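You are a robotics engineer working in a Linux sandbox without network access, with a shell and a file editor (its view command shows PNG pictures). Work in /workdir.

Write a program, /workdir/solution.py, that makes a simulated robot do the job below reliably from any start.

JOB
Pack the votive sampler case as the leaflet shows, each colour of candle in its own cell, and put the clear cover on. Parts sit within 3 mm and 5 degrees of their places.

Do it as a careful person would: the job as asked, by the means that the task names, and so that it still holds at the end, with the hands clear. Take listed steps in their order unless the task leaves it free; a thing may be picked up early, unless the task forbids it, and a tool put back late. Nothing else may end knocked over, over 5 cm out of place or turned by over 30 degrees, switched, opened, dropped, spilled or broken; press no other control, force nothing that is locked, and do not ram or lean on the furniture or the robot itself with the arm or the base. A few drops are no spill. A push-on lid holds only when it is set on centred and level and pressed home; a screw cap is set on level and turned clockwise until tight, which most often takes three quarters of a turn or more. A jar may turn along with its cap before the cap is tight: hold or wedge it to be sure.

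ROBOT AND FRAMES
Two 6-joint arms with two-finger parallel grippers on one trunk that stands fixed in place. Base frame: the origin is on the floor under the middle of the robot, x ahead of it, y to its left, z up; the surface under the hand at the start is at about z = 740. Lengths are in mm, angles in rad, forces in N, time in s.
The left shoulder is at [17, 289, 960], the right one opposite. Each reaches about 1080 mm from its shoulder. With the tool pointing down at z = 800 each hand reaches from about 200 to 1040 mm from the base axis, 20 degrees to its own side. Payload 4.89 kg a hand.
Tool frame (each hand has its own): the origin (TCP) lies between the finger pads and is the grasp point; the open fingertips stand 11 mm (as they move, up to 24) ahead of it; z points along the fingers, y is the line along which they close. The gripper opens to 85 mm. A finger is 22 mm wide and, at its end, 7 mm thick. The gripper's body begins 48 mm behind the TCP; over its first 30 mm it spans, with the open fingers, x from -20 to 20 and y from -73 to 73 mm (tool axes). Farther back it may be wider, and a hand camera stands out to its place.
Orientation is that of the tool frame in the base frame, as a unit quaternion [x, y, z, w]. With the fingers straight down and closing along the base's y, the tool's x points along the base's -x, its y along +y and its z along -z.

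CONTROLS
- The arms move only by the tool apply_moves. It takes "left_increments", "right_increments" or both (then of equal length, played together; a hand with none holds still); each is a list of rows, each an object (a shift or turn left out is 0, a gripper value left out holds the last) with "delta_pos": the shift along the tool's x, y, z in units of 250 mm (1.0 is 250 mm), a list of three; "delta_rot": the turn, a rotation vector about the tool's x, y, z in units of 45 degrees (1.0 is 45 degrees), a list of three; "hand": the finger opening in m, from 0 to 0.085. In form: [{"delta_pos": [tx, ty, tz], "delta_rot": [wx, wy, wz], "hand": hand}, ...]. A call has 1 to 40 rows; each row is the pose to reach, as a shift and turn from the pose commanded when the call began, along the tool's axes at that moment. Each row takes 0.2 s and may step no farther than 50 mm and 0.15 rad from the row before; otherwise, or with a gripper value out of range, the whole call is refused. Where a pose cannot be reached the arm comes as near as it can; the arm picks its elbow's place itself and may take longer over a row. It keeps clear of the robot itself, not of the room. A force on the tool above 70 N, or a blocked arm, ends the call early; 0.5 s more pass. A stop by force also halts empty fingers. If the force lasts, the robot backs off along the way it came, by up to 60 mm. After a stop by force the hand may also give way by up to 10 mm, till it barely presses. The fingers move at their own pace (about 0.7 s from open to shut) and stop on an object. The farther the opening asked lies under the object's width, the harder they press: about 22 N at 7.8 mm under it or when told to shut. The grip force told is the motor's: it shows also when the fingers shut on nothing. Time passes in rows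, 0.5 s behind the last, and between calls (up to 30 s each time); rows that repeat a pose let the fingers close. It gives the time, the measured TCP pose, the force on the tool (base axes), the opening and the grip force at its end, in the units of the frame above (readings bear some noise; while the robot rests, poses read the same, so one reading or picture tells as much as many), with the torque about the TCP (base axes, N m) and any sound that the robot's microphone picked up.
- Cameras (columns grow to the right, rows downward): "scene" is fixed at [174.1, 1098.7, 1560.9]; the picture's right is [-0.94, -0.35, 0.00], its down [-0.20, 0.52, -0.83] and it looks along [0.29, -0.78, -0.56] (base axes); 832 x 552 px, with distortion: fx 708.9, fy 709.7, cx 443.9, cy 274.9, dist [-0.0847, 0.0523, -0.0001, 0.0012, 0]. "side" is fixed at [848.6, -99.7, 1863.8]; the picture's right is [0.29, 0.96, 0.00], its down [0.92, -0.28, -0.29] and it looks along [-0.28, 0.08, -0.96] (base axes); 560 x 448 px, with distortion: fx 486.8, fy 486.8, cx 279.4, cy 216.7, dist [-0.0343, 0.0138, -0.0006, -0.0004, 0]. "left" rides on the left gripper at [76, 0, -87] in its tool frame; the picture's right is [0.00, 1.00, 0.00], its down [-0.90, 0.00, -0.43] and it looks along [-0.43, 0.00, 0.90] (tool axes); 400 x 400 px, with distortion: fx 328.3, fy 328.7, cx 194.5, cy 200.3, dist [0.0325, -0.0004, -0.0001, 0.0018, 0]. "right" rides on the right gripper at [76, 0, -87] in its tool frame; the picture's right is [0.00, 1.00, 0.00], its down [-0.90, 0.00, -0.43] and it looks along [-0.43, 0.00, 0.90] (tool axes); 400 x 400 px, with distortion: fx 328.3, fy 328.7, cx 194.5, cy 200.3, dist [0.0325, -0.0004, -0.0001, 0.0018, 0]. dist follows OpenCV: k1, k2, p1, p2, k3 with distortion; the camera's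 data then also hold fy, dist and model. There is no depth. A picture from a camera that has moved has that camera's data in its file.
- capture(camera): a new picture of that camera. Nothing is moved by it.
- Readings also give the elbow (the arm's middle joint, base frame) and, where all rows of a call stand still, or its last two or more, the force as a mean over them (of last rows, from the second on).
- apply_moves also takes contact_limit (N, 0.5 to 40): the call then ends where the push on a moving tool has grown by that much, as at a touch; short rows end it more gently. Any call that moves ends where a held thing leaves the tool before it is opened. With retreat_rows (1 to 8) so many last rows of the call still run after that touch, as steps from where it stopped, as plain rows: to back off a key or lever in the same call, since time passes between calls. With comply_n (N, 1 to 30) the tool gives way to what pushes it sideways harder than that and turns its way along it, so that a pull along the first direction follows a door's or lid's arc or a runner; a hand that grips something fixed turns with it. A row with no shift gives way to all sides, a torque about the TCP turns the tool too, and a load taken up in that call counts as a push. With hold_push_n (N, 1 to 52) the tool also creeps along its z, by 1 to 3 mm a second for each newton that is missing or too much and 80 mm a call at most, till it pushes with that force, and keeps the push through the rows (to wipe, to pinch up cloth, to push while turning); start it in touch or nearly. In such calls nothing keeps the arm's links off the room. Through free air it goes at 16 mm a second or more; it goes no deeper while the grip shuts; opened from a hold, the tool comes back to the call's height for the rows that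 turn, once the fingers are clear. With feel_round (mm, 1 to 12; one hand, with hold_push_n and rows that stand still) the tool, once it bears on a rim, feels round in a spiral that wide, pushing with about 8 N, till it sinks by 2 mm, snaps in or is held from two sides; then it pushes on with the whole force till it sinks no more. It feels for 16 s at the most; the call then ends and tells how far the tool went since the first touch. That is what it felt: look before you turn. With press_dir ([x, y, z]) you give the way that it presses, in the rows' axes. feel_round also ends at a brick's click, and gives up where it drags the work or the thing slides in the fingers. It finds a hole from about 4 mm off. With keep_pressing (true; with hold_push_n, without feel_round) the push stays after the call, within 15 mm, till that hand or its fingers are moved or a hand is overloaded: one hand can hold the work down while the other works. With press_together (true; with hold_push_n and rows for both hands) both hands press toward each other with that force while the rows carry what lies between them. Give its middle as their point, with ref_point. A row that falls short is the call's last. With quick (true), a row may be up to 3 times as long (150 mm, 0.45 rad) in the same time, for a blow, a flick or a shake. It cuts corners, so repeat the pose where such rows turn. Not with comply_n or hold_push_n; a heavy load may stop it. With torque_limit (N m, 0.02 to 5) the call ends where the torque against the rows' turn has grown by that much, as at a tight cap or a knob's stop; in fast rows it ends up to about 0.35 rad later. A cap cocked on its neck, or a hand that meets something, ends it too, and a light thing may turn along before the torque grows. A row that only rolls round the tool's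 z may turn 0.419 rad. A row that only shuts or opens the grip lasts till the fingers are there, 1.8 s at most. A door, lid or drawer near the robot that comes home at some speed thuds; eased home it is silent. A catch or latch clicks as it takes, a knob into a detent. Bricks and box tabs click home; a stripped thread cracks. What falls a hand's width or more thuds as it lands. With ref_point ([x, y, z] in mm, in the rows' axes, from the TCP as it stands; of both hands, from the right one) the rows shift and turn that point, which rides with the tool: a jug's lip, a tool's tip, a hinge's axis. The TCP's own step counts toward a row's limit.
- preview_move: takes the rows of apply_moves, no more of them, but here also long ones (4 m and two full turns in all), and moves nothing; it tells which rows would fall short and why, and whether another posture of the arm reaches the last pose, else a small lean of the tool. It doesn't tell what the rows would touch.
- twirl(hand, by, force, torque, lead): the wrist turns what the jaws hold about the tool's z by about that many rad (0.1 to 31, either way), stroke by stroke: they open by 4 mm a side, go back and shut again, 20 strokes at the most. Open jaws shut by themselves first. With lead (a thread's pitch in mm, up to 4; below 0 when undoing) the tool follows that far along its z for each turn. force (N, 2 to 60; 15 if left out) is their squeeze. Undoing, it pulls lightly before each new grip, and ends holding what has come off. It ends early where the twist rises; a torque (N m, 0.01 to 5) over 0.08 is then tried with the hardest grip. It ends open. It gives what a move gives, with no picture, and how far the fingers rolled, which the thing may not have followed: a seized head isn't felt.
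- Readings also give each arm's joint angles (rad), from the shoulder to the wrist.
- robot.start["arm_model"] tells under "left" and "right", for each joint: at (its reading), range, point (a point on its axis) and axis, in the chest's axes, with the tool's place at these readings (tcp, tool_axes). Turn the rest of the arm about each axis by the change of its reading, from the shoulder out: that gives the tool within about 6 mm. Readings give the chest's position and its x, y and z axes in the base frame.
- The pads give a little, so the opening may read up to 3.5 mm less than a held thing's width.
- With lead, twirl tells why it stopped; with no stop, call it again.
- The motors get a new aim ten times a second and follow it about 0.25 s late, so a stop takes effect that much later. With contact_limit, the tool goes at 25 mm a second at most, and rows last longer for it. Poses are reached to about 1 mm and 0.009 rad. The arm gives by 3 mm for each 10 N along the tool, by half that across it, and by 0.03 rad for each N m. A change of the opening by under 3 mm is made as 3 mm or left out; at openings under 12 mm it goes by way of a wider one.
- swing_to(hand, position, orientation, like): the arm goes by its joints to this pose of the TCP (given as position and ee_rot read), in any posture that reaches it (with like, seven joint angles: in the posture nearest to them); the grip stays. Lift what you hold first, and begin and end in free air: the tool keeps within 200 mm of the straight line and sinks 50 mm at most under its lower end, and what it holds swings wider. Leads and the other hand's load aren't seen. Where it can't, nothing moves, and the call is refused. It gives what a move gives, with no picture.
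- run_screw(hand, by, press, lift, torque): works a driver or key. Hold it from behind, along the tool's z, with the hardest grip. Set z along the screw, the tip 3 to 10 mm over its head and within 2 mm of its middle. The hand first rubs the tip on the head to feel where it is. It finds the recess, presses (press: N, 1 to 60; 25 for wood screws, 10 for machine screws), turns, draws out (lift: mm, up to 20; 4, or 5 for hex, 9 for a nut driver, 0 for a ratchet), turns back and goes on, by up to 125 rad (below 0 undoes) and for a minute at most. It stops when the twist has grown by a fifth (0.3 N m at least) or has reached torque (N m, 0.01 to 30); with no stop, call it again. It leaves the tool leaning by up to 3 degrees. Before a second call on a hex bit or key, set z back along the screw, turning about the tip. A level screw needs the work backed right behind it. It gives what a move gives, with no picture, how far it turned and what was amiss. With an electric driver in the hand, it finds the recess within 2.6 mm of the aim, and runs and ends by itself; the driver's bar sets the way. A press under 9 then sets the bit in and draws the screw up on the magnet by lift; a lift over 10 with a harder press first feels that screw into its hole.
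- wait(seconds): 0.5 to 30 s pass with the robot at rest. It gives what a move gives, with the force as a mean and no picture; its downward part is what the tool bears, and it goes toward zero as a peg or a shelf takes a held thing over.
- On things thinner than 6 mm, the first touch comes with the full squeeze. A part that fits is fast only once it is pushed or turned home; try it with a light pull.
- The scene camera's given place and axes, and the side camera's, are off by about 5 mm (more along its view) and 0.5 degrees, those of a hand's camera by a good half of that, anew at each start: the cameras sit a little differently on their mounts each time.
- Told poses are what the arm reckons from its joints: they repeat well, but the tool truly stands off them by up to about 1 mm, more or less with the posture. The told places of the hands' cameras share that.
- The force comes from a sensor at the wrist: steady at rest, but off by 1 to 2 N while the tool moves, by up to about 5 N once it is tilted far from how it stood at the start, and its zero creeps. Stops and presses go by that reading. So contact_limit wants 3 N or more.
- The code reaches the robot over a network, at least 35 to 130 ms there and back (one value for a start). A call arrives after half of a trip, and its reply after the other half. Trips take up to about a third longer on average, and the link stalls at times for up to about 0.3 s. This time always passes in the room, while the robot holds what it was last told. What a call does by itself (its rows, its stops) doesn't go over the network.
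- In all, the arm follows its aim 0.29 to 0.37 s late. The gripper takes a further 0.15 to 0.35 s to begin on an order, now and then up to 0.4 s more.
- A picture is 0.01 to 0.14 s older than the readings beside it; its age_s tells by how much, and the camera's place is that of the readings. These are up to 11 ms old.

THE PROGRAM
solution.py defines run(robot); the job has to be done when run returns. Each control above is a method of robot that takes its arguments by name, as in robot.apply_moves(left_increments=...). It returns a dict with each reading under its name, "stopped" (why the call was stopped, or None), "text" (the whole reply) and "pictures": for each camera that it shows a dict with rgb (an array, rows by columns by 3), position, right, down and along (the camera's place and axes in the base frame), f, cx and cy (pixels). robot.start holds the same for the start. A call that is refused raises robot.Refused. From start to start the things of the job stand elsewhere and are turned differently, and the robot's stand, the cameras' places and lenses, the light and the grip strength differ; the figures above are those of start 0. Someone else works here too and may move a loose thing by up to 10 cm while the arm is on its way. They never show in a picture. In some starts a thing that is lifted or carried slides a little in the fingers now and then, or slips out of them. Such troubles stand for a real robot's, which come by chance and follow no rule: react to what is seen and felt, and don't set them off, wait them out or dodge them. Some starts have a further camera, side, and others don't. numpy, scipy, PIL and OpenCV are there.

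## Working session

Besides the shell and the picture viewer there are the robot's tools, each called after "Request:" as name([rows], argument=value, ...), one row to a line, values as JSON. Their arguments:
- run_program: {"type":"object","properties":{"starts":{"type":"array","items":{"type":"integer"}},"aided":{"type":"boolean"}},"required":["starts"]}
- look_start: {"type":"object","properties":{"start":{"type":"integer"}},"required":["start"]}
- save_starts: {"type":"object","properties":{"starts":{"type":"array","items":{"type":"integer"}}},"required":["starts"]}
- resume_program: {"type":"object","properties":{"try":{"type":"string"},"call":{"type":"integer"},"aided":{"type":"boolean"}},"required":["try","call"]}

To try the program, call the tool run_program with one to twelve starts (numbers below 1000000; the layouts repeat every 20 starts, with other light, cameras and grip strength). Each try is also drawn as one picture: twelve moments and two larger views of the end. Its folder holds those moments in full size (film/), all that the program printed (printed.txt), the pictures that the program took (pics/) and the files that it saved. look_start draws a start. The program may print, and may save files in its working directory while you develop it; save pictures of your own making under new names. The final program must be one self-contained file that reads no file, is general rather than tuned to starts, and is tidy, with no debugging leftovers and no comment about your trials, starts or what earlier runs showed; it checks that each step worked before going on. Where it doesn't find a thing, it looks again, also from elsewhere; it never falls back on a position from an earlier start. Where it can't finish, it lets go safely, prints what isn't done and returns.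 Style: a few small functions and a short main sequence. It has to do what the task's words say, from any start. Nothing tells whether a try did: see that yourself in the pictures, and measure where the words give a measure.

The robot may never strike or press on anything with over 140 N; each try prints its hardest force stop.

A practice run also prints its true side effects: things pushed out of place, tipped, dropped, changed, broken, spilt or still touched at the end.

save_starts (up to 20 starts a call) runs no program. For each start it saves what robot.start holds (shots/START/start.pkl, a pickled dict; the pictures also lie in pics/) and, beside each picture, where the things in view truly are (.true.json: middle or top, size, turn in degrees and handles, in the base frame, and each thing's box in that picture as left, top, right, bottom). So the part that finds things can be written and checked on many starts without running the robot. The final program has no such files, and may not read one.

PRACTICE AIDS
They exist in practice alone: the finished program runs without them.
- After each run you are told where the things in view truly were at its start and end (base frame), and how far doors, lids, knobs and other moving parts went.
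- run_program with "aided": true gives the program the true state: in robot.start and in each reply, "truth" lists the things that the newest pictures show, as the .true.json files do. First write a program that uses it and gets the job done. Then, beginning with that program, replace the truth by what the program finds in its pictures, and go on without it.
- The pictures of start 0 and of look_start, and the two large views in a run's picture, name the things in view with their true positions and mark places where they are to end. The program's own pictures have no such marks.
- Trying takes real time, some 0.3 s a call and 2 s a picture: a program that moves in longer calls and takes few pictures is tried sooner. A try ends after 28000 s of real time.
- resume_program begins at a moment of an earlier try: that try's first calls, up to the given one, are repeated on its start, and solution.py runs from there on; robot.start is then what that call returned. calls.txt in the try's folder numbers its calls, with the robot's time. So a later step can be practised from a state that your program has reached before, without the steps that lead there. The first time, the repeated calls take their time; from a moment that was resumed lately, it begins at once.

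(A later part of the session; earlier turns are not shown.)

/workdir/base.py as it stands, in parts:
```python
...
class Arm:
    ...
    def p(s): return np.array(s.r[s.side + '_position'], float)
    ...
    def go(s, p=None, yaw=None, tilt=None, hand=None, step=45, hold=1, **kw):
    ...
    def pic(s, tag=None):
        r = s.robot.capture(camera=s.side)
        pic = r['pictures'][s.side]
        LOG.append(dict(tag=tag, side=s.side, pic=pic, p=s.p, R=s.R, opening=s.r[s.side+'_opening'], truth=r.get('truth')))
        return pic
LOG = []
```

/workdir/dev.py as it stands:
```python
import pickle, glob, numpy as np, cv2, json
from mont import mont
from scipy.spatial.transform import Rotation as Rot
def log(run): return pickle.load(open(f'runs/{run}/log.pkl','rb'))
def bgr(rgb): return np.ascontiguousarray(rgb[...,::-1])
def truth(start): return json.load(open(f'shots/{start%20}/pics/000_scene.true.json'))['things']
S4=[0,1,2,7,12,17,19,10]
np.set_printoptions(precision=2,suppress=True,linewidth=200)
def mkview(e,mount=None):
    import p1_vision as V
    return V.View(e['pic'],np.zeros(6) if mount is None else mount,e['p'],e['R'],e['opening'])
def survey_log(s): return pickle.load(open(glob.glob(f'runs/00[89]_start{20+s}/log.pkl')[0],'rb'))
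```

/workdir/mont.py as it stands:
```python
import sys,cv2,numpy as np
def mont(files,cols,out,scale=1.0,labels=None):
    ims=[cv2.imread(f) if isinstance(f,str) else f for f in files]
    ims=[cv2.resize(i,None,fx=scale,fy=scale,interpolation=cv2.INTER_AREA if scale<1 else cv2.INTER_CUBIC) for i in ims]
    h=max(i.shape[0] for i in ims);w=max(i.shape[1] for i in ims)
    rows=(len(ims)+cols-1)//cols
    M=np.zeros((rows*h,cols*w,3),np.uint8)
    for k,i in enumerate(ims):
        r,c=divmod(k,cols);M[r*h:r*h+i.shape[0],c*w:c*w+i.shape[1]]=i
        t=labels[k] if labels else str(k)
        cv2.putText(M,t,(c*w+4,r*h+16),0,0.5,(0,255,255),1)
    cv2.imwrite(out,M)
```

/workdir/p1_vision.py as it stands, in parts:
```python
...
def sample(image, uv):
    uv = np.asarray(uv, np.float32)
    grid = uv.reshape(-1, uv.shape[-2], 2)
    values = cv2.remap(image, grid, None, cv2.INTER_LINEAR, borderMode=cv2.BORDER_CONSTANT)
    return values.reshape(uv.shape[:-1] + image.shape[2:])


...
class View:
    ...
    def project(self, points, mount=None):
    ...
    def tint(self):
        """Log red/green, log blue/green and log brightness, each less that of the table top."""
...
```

View /workdir/v/a.png

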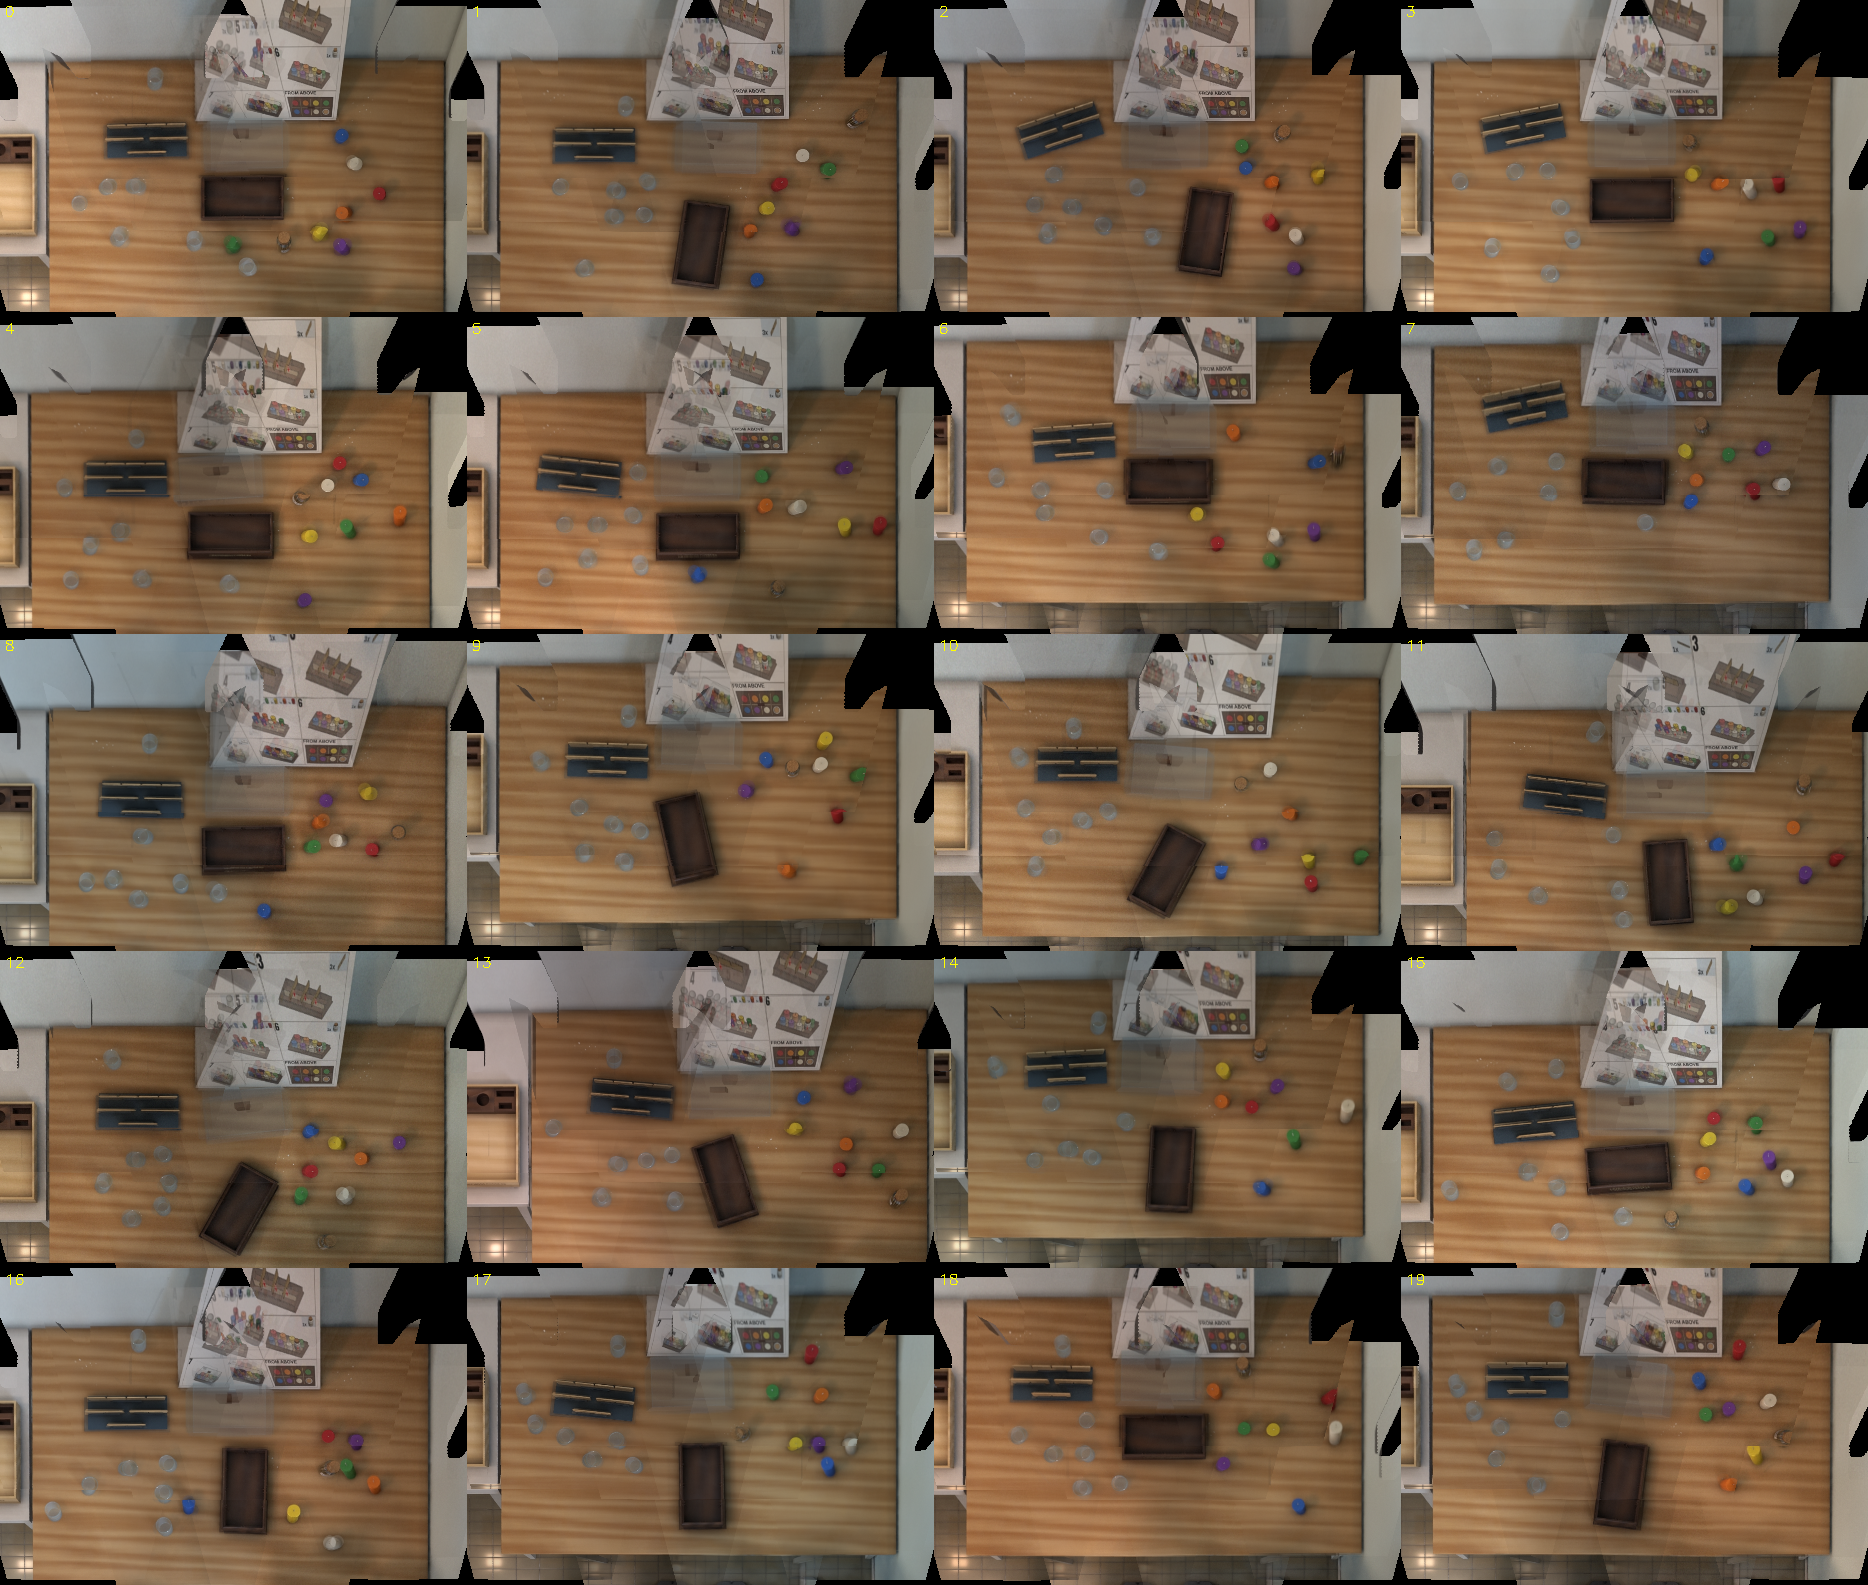

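```bash
cd /workdir && python3 -c "
from dev import *
import pickle
ims=[]
for s in (10,4):
    l=survey_log(s); ims+= [bgr(e['pic']['rgb']) for e in l[:3]]
mont(ims,3,'v/a.png')
for s in range(20):
    st=pickle.load(open(f'shots/{s}/start.pkl','rb')); print(s,list(st['pictures']),st['pictures']['scene']['position'], st['right_position'],st['left_position'])
ims=[bgr(pickle.load(open(f'shots/{s}/start.pkl','rb'))['pictures']['scene']['rgb']) for s in (10,4,5,11)]
mont(ims,2,'v/b.png')
"
```

```text
0 ['scene', 'right', 'left', 'side'] [ 174.1 1098.7 1560.9] [572.2, -396.5, 991.7] [547.3, 121.4, 1055.2]
1 ['scene', 'right', 'left', 'side'] [ 895.1 -419.2 1692.7] [585.8, -313.2, 1078.6] [619.6, 157.1, 1042.4]
2 ['scene', 'right', 'left', 'side'] [ 475.8  822.3 1508.7] [537.8, -376.4, 1011.6] [537.8, 158.7, 1047.7]
3 ['scene', 'right', 'left', 'side'] [ 890.9  800.  1535.1] [554.9, -364.6, 1036.6] [587.1, 142.9, 1059.8]
4 ['scene', 'right', 'left', 'side'] [ 699.4 1150.6 1651.8] [500.6, -358.5, 1054.0] [548.2, 117.1, 998.8]
5 ['scene', 'right', 'left', 'side'] [ 741.7  747.9 1556. ] [630.4, -277.2, 1015.4] [524.2, 197.8, 1083.3]
6 ['scene', 'right', 'left', 'side'] [ 339.8  825.5 1513.8] [572.9, -352.4, 1068.0] [528.8, 186.3, 1082.2]
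7 ['scene', 'right', 'left', 'side'] [ 995.2  655.3 1673.2] [610.8, -364.1, 1011.4] [543.5, 136.9, 1005.9]
8 ['scene', 'right', 'left', 'side'] [ 790.8 1333.3 2003.2] [585.0, -386.5, 1007.1] [541.1, 146.0, 1048.6]
9 ['scene', 'right', 'left', 'side'] [ 765.7  639.4 1680.2] [615.3, -403.3, 1021.1] [526.7, 191.0, 1020.5]
10 ['scene', 'right', 'left', 'side'] [ 929.4  581.8 1682.6] [662.9, -425.6, 1059.2] [551.4, 99.6, 1087.0]
11 ['scene', 'right', 'left', 'side'] [ 857.3  422.  1754.2] [486.5, -369.4, 1003.2] [552.9, 92.9, 1057.8]
12 ['scene', 'right', 'left', 'side'] [  52.4  689.7 1404. ] [625.6, -402.2, 1063.4] [547.8, 118.7, 994.9]
13 ['scene', 'right', 'left', 'side'] [ 793.   713.9 1543.2] [546.5, -548.5, 1076.3] [560.8, 10.7, 1031.5]
14 ['scene', 'right', 'left', 'side'] [ 957.7  822.7 1489.3] [560.6, -385.1, 985.9] [550.0, 108.9, 984.2]
15 ['scene', 'right', 'left', 'side'] [ 737.7 1121.  1765.7] [679.0, -326.2, 1051.6] [537.4, 159.5, 1089.4]
16 ['scene', 'right', 'left', 'side'] [ 311.4 -417.5 1752.9] [674.7, -409.1, 1088.7] [545.8, 127.5, 1070.6]
17 ['scene', 'right', 'left', 'side'] [   1.5  890.6 2324. ] [504.8, -312.6, 988.8] [555.9, 224.6, 1085.0]
18 ['scene', 'right', 'left', 'side'] [ 450.5  801.2 1447.8] [529.6, -184.0, 1077.7] [537.7, 158.1, 979.9]
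19 ['scene', 'right', 'left', 'side'] [ 410.7  870.5 1391.5] [507.8, -237.8, 1078.6] [594.3, 205.3, 1048.9]
```

View /workdir/v/a.png

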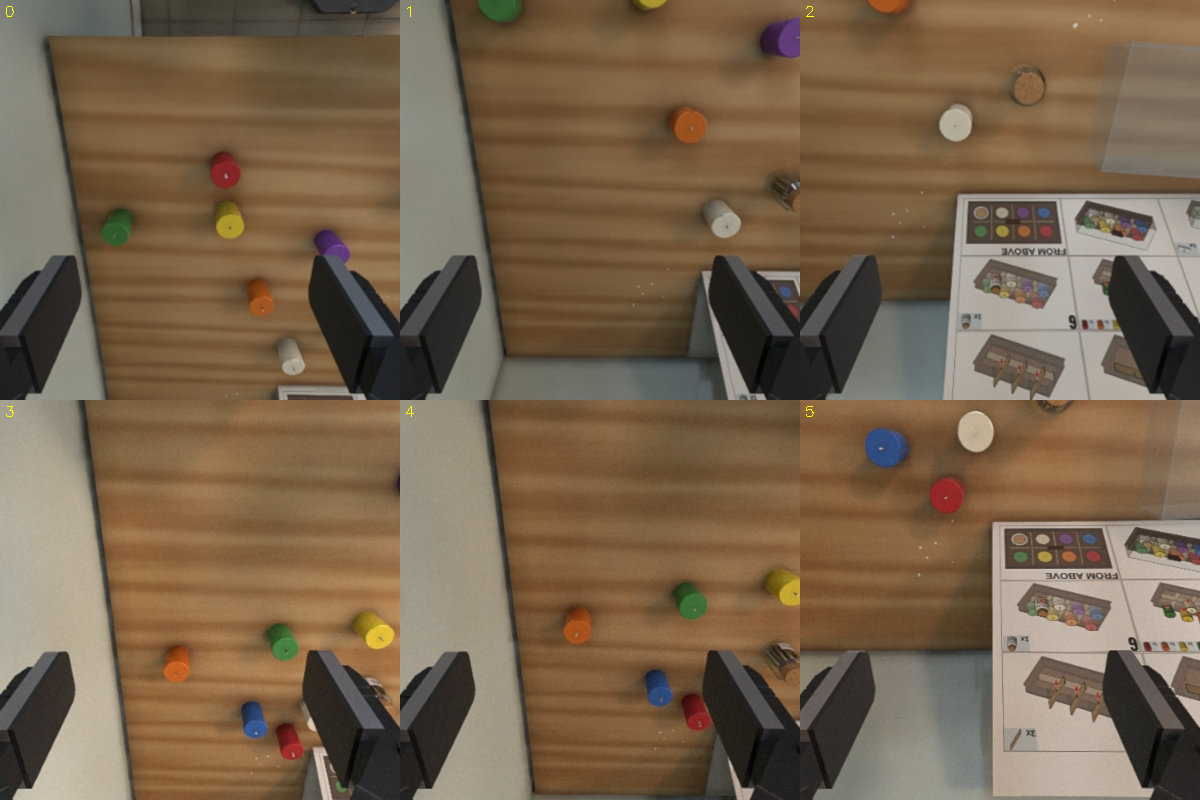

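View /workdir/v/b.png

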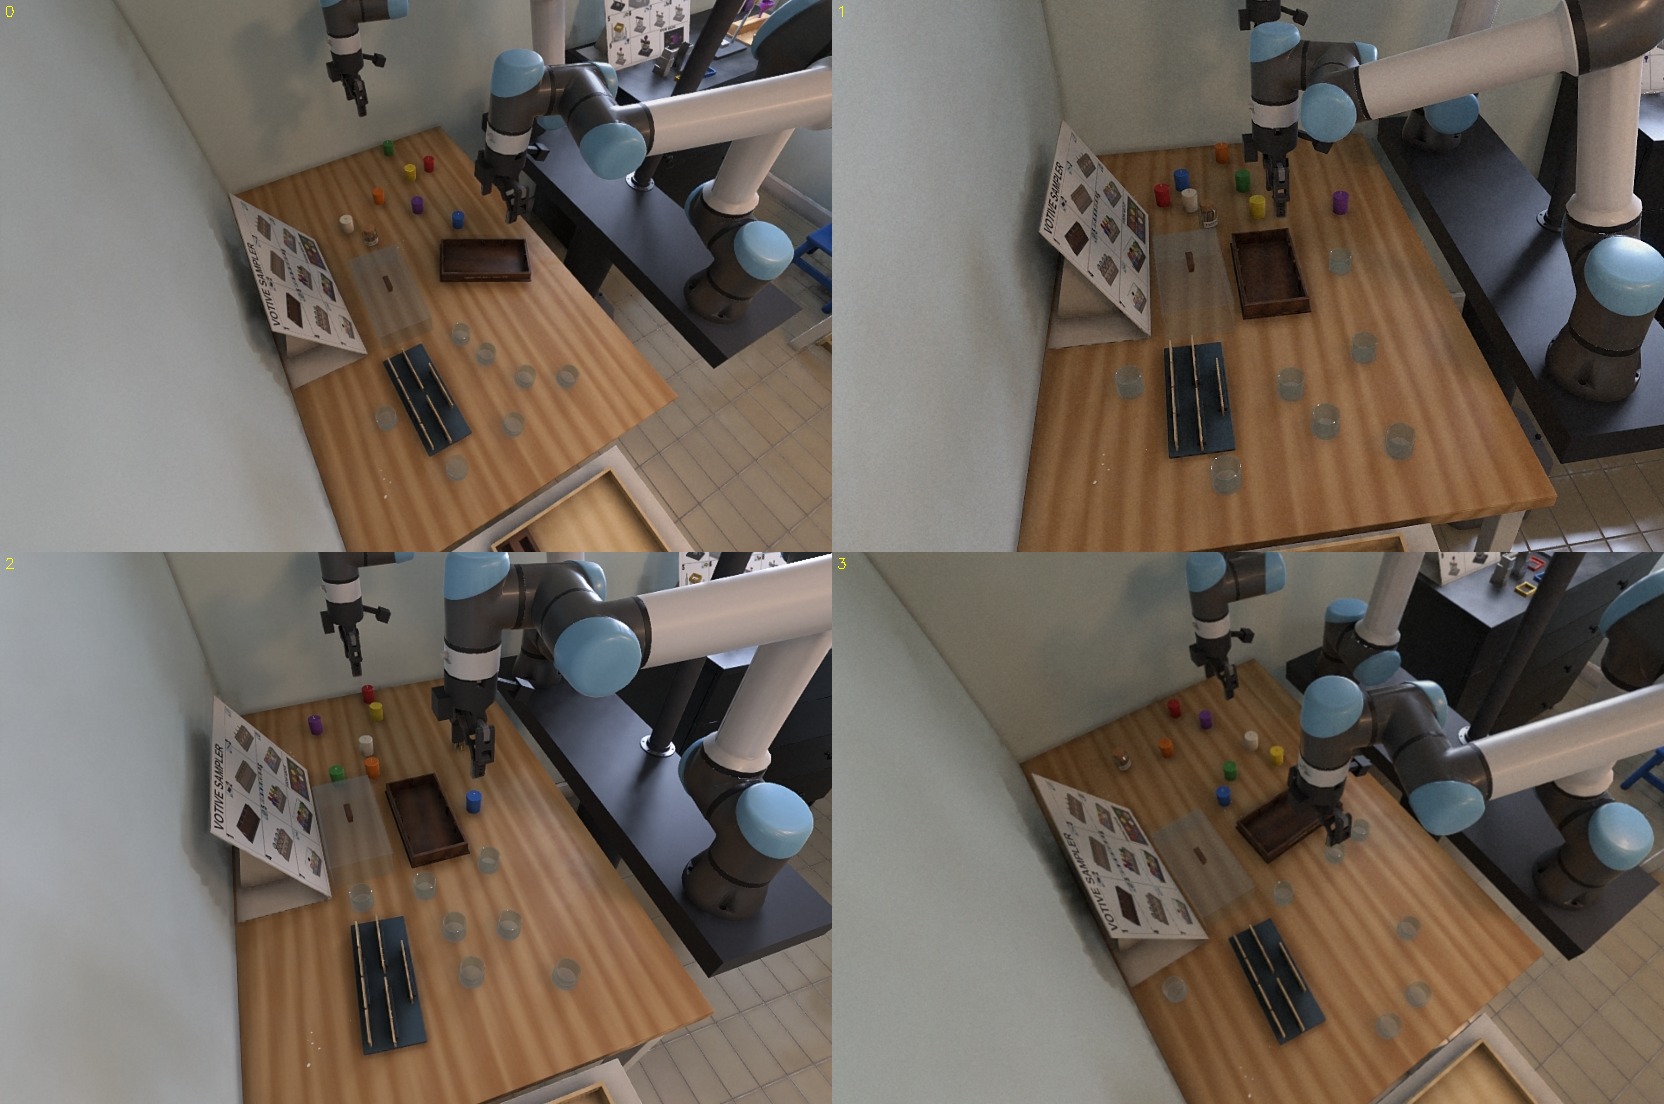

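```bash
cd /workdir && python3 -c "
from dev import *
from p1_vision import *
import pickle
for s in range(20):
    l=survey_log(s)
    v=mkview(l[0]); ys=np.arange(-800,-450,1.)
    P=np.array([[(x,y,740) for y in ys] for x in (450,500,550)])
    t=sample(v.tint,v.project(P)).mean(0); wood=(t[:,0]>-.15)&(t[:,1]<.17)&(t[:,2]>-.5)&(sample(v.clear,v.project(P)).mean(0)>.9)
    print(s,'edge',ys[np.where(~wood)[0].max()],l[0]['p'],l[1]['p'])
st=pickle.load(open('shots/4/start.pkl','rb')); print(st['arm_model']['right']); print(st['right_position'],st['text'][:1500])
"; ls runs/008_start24 runs/008_start24/film; head -20 runs/008_start24/calls.txt
```

```text
0 edge -638.0 [ 379.8 -470.4 1080. ] [ 650.1 -480.3 1081. ]
1 edge -595.0 [ 380.1 -469.3 1080.6] [ 447.9 -472.2 1081.2]
2 edge -592.0 [ 380.  -469.9 1080. ] [ 450.7 -473.1 1080.9]
3 edge -481.0 [ 379.6 -469.9 1080.5] [ 444.2 -471.9 1081.1]
4 edge -593.0 [ 380.2 -470.1 1080.3] [ 447.7 -472.1 1081.8]
5 edge -592.0 [ 380.2 -470.3 1080.4] [ 467.5 -458.7 1082.5]
6 edge -451.0 [ 380.1 -470.1 1079.8] [ 444.8 -471.9 1081.6]
7 edge -589.0 [ 379.8 -469.9 1080.3] [ 443.5 -471.9 1081. ]
8 edge -643.0 [ 380.4 -469.6 1080.2] [ 650.1 -480.5 1079.6]
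9 edge -594.0 [ 379.7 -470.1 1080.3] [ 448.4 -461.  1081.4]
10 edge -568.0 [ 380.2 -470.  1080.6] [ 650.  -479.4 1080.6]
11 edge -495.0 [ 380.1 -469.9 1080.2] [ 650.  -480.1 1079.3]
12 edge -640.0 [ 379.9 -470.4 1080.8] [ 649.7 -480.  1078.9]
13 edge -517.0 [ 380.6 -470.1 1079.6] [ 649.5 -480.9 1079.5]
14 edge -592.0 [ 380.5 -469.7 1080.9] [ 472.8 -458.5 1084.5]
15 edge -590.0 [ 380.  -469.3 1080.8] [ 444.3 -472.  1081.4]
16 edge -589.0 [ 380.2 -469.8 1080.5] [ 446.8 -471.4 1081.8]
17 edge -593.0 [ 380.  -470.2 1080.2] [ 466.7 -458.9 1083.4]
18 edge -588.0 [ 379.8 -470.3 1080.5] [ 450.4 -459.8 1081.8]
19 edge -592.0 [ 380.4 -470.3 1079.9] [ 448.8 -471.4 1081.9]
{'at': [-0.16808, -0.13875, 0.0, 1.92859, 1.79088, 1.57062, -0.1686], 'range': [[-2.96706, 2.96706], [-1.65806, 1.95477], [0.0, 0.0], [0.03491, 2.86234], [-1.15192, 4.76475], [-2.96706, 2.96706], [-3.05433, 3.05433]], 'point': [[60.0, -420.0, 0.0], [83.1, -283.9, 0.0], [83.1, -283.9, 0.0], [3.3, -403.3, 420.9], [380.5, -467.3, 335.7], [401.7, -342.1, 335.7], [500.4, -358.8, 235.8]], 'axis': [[0.0, 0.0, 1.0], [0.1673, 0.9859, 0.0], [0.0, 0.0, 0.0], [0.1673, 0.9859, 0.0], [-0.1673, -0.9859, 0.0], [-0.9859, 0.1673, -0.001], [0.001, 0.0001, -1.0]], 'slides': [False, False, False, False, False, False, False], 'tcp': [500.6, -358.8, 93.8], 'tool_axes': [[-1.0, -0.0005, -0.001], [-0.0005, 1.0, 0.0001], [0.001, 0.0001, -1.0]]}
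[500.6, -358.5, 1054.0] time_s: 0.0
left_position: [548.2, 117.1, 998.8]
left_ee_rot: [0.0, 1.0, 0.0, 0.0]
left_force: [0.0, 0.0, 0.0]
left_torque: [0.0, 0.0, 0.0]
left_opening: 85.1
left_grip_force: 0.0
left_joint angles: [0.319, 0.215, 0.0, 1.707, 1.922, 1.571, 0.321]
left_elbow: [144.1, 385.0, 1374.9]
right_position: [500.6, -358.5, 1054.0]
right_ee_rot: [-0.001, 1.0, 0.0, 0.001]
right_force: [0.0, 0.0, 0.0]
right_torque: [0.0, 0.0, 0.0]
right_opening: 85.1
right_grip_force: 0.0
right_joint angles: [-0.168, -0.138, 0.0, 1.929, 1.791, 1.571, -0.169]
right_elbow: [3.0, -403.0, 1381.0]
chest position: [-0.1, -0.1, 960.0]
chest axes: [[1.0, 0.0004, 0.0], [-0.0004, 1.0, 0.0], [0.0, 0.0, 1.0]]
runs/008_start24:
calls.txt
film
film.png
log.pkl
pics
printed.txt
solution.py

runs/008_start24/film:
00_0s.png
01_5s.png
02_13s.png
03_19s.png
04_25s.png
05_31s.png
06_46s.png
07_51s.png
08_58s.png
09_64s.png
10_73s.png
11_73s.png
1 1.3 s apply_moves
2 4.1 s apply_moves
3 5.2 s apply_moves
4 7.2 s apply_moves
5 8.7 s apply_moves
6 8.8 s capture
7 10.1 s apply_moves
8 10.1 s capture
9 13.3 s apply_moves
10 13.3 s capture
11 15.9 s apply_moves
12 16.0 s capture
13 18.5 s apply_moves
14 18.6 s capture
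15 21.2 s apply_moves
16 21.3 s capture
17 25.2 s apply_moves
18 25.2 s capture
19 31.2 s apply_moves
20 31.3 s capture
```

View /workdir/runs/008_start24/film.png

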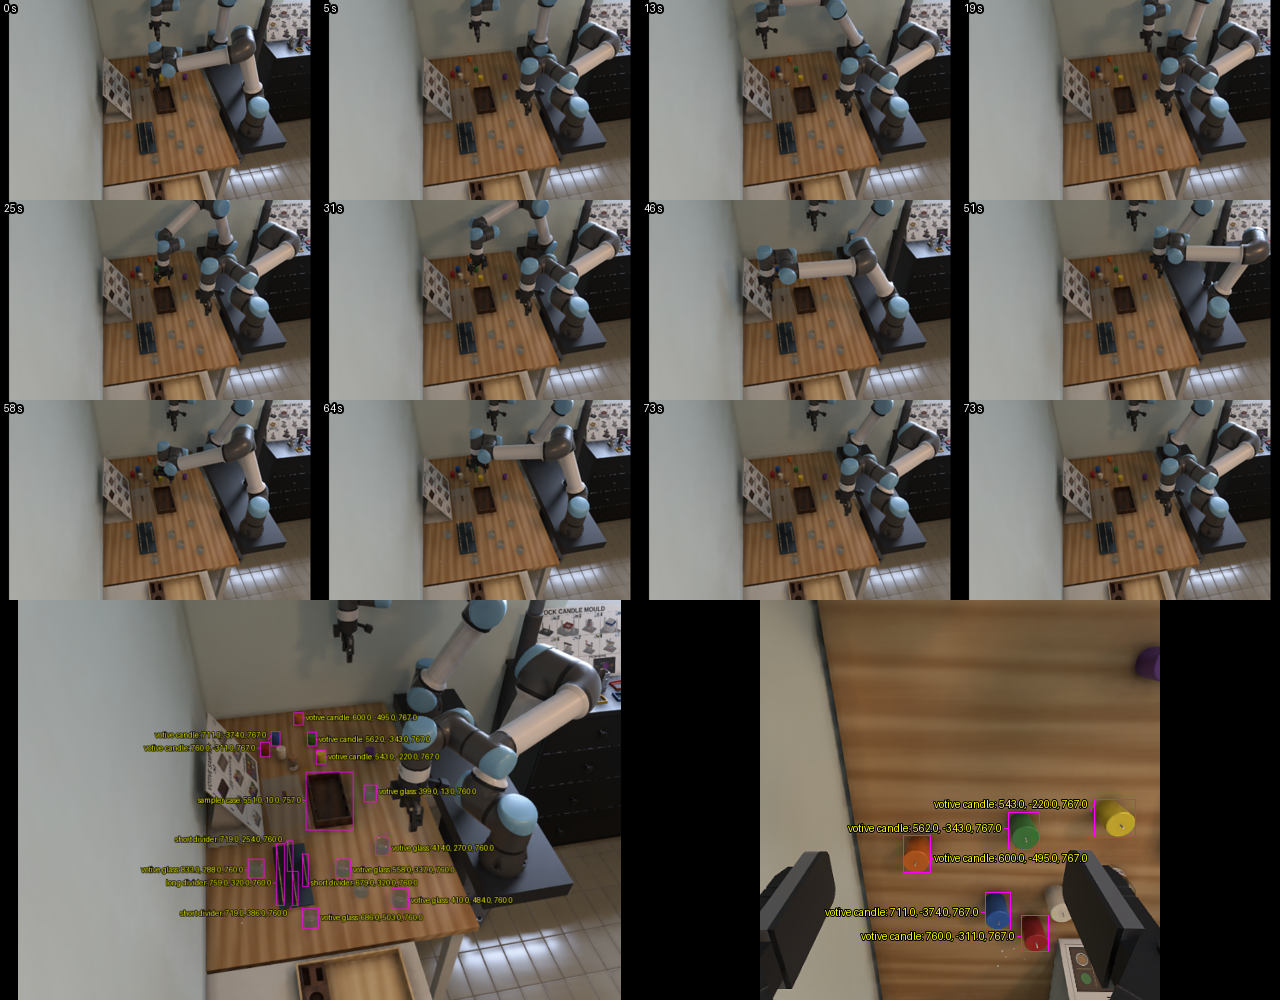

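```bash
cd /workdir && cat > t_wall.py <<'EOF'
def run(robot):
    np.set_printoptions(precision=1, suppress=True)
    R=Arm(robot,'right')
    R.go((650,-380,1000))
    for y in range(-400,-470,-4):
        r=R.go((650,y,1000),hold=2); print(y,R.p,r['stopped'],r['right_force'])
        if r['stopped'] or abs(R.p[1]-y)>2.5: break
    R.go((650,-350,1000))
    for yaw,tilt in((-1.57,.45),):
        R.go((600,-350,950),yaw,tilt); r=R.go((600,-530,880),hold=2); print(R.p,r['stopped'],r['right_joint angles']); R.pic('wall'); R.go((600,-350,950)); R.go(None,0,0)
    for p,yaw in(((380,-340,1080),-.9),((650,-340,1080),-.7)):
        R.go(p,yaw,hold=3); R.pic('survey')
    pickle.dump(LOG,open('log.pkl','wb'))
EOF
cat base.py t_wall.py > solution.py
cat > t_leaf.py <<'EOF'
from dev import *
from p1_vision import *
from scipy.optimize import minimize
for s in (4,12,15):
    vs=[mkview(e) for e in survey_log(s) if e['tag']=='survey']
    def cost(x0,sl):
        Y,S=np.meshgrid(np.arange(-250,120,3.),np.arange(10,330,3.))
        P=np.dstack([x0+S*np.cos(sl),Y,745+S*np.sin(sl)]); A=[];W=[]
        for v in vs:
            uv=v.project(P); g=cv2.GaussianBlur(v.tint[...,2],(0,0),1.5)-cv2.GaussianBlur(v.tint[...,2],(0,0),8); A.append(sample(g,uv)); W.append(sample(v.clear,uv)>.99)
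        A=np.array(A)*np.array(W); return ((A.sum(0)**2).sum()-(A**2).sum())
    r=max((cost(x0,np.radians(a)),x0,a) for x0 in range(770,860,6) for a in range(30,70,4)); print(s,r)
EOF
OMP_NUM_THREADS=1 timeout 500 python3 t_leaf.py
```

```text
4 (np.float32(873.4325), 794, 58)
12 (np.float32(1086.7938), 794, 58)
15 (np.float32(645.61896), 794, 58)
```

Request:
run_program(starts=[24], aided=true)

```text
start 24: the program ran to its end; ended at 38 s after 24 calls; force stops 0; side effects: none; picture: runs/010_start24/film.png
truly, at the start (base frame, mm): sampler case middle [551.0, 10.0, 757.0], turned -90.0 degrees; long divider middle [759.0, 320.0, 760.0], turned -90.0 degrees; short divider middle [719.0, 386.0, 760.0], turned -90.0 degrees; short divider middle [719.0, 254.0, 760.0], turned -90.0 degrees; short divider middle [679.0, 320.0, 760.0], turned -90.0 degrees; votive glass middle [414.0, 270.0, 760.0], turned 116.0 degrees; votive candle middle [760.0, -311.0, 767.0], turned 0.0 degrees; votive glass middle [686.0, 503.0, 760.0], turned 111.0 degrees; votive candle middle [600.0, -495.0, 767.0], turned -106.0 degrees; votive glass middle [558.0, 337.0, 760.0], turned -78.0 degrees; votive candle middle [543.0, -220.0, 767.0], turned 87.0 degrees; votive glass middle [410.0, 484.0, 760.0], turned 79.0 degrees; votive candle middle [562.0, -343.0, 767.0], turned -83.0 degrees; votive glass middle [399.0, 13.0, 760.0], turned 61.0 degrees; votive candle middle [711.0, -374.0, 767.0], turned -100.0 degrees; votive glass middle [833.0, 288.0, 760.0], turned 23.0 degrees
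truly, at the end (base frame, mm): sampler case middle [551.0, 10.0, 757.0], turned -90.0 degrees; long divider middle [759.0, 320.0, 760.0], turned -90.0 degrees; short divider middle [719.0, 386.0, 760.0], turned -90.0 degrees; short divider middle [719.0, 254.0, 760.0], turned -90.0 degrees; short divider middle [679.0, 320.0, 760.0], turned -90.0 degrees; votive glass middle [414.0, 270.0, 760.0], turned 116.0 degrees; votive candle middle [760.0, -311.0, 767.0], turned 0.0 degrees; votive glass middle [686.0, 503.0, 760.0], turned 111.0 degrees; votive candle middle [600.0, -495.0, 767.0], turned -106.0 degrees; votive glass middle [558.0, 337.0, 760.0], turned -78.0 degrees; votive candle middle [543.0, -220.0, 767.0], turned 87.0 degrees; votive glass middle [410.0, 484.0, 760.0], turned 79.0 degrees; votive candle middle [562.0, -343.0, 767.0], turned -83.0 degrees; votive glass middle [399.0, 13.0, 760.0], turned 61.0 degrees; votive candle middle [711.0, -374.0, 767.0], turned -100.0 degrees; votive glass middle [833.0, 288.0, 760.0], turned 23.0 degrees
-400 [ 649.9 -399.8 1000.2] None [-0.9, 0.2, -0.9]
-404 [ 649.8 -403.9 1000.2] None [-0.3, 0.7, -0.1]
-408 [ 650.2 -408.8  999.4] None [0.1, 1.5, 0.6]
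-412 [ 649.5 -411.5 1000.3] None [-0.5, 1.2, 0.4]
-416 [ 649.8 -415.6  999.6] None [0.0, 0.8, -0.2]
-420 [ 650.1 -420.5  999.9] None [-0.1, 0.6, 0.4]
-424 [ 650.2 -424.1  999.9] None [-0.3, 0.3, 0.3]
-428 [ 650.3 -427.7 1000.2] None [0.0, 1.0, -0.4]
-432 [ 649.3 -432.  1000. ] None [0.1, 1.2, 0.2]
-436 [ 650.3 -436.1 1000. ] None [0.1, 1.4, 0.0]
-440 [ 649.8 -440.2 1000.1] None [-0.4, 1.0, 0.4]
-444 [ 650.6 -444.  1000.1] None [-0.6, 1.1, -0.2]
-448 [ 650.7 -444.5  999.9] None [-0.7, 1.4, -0.3]
[ 599.8 -530.2  879.3] None [-0.26, 0.346, 0.0, 2.004, 2.475, 2.002, 1.278]
```

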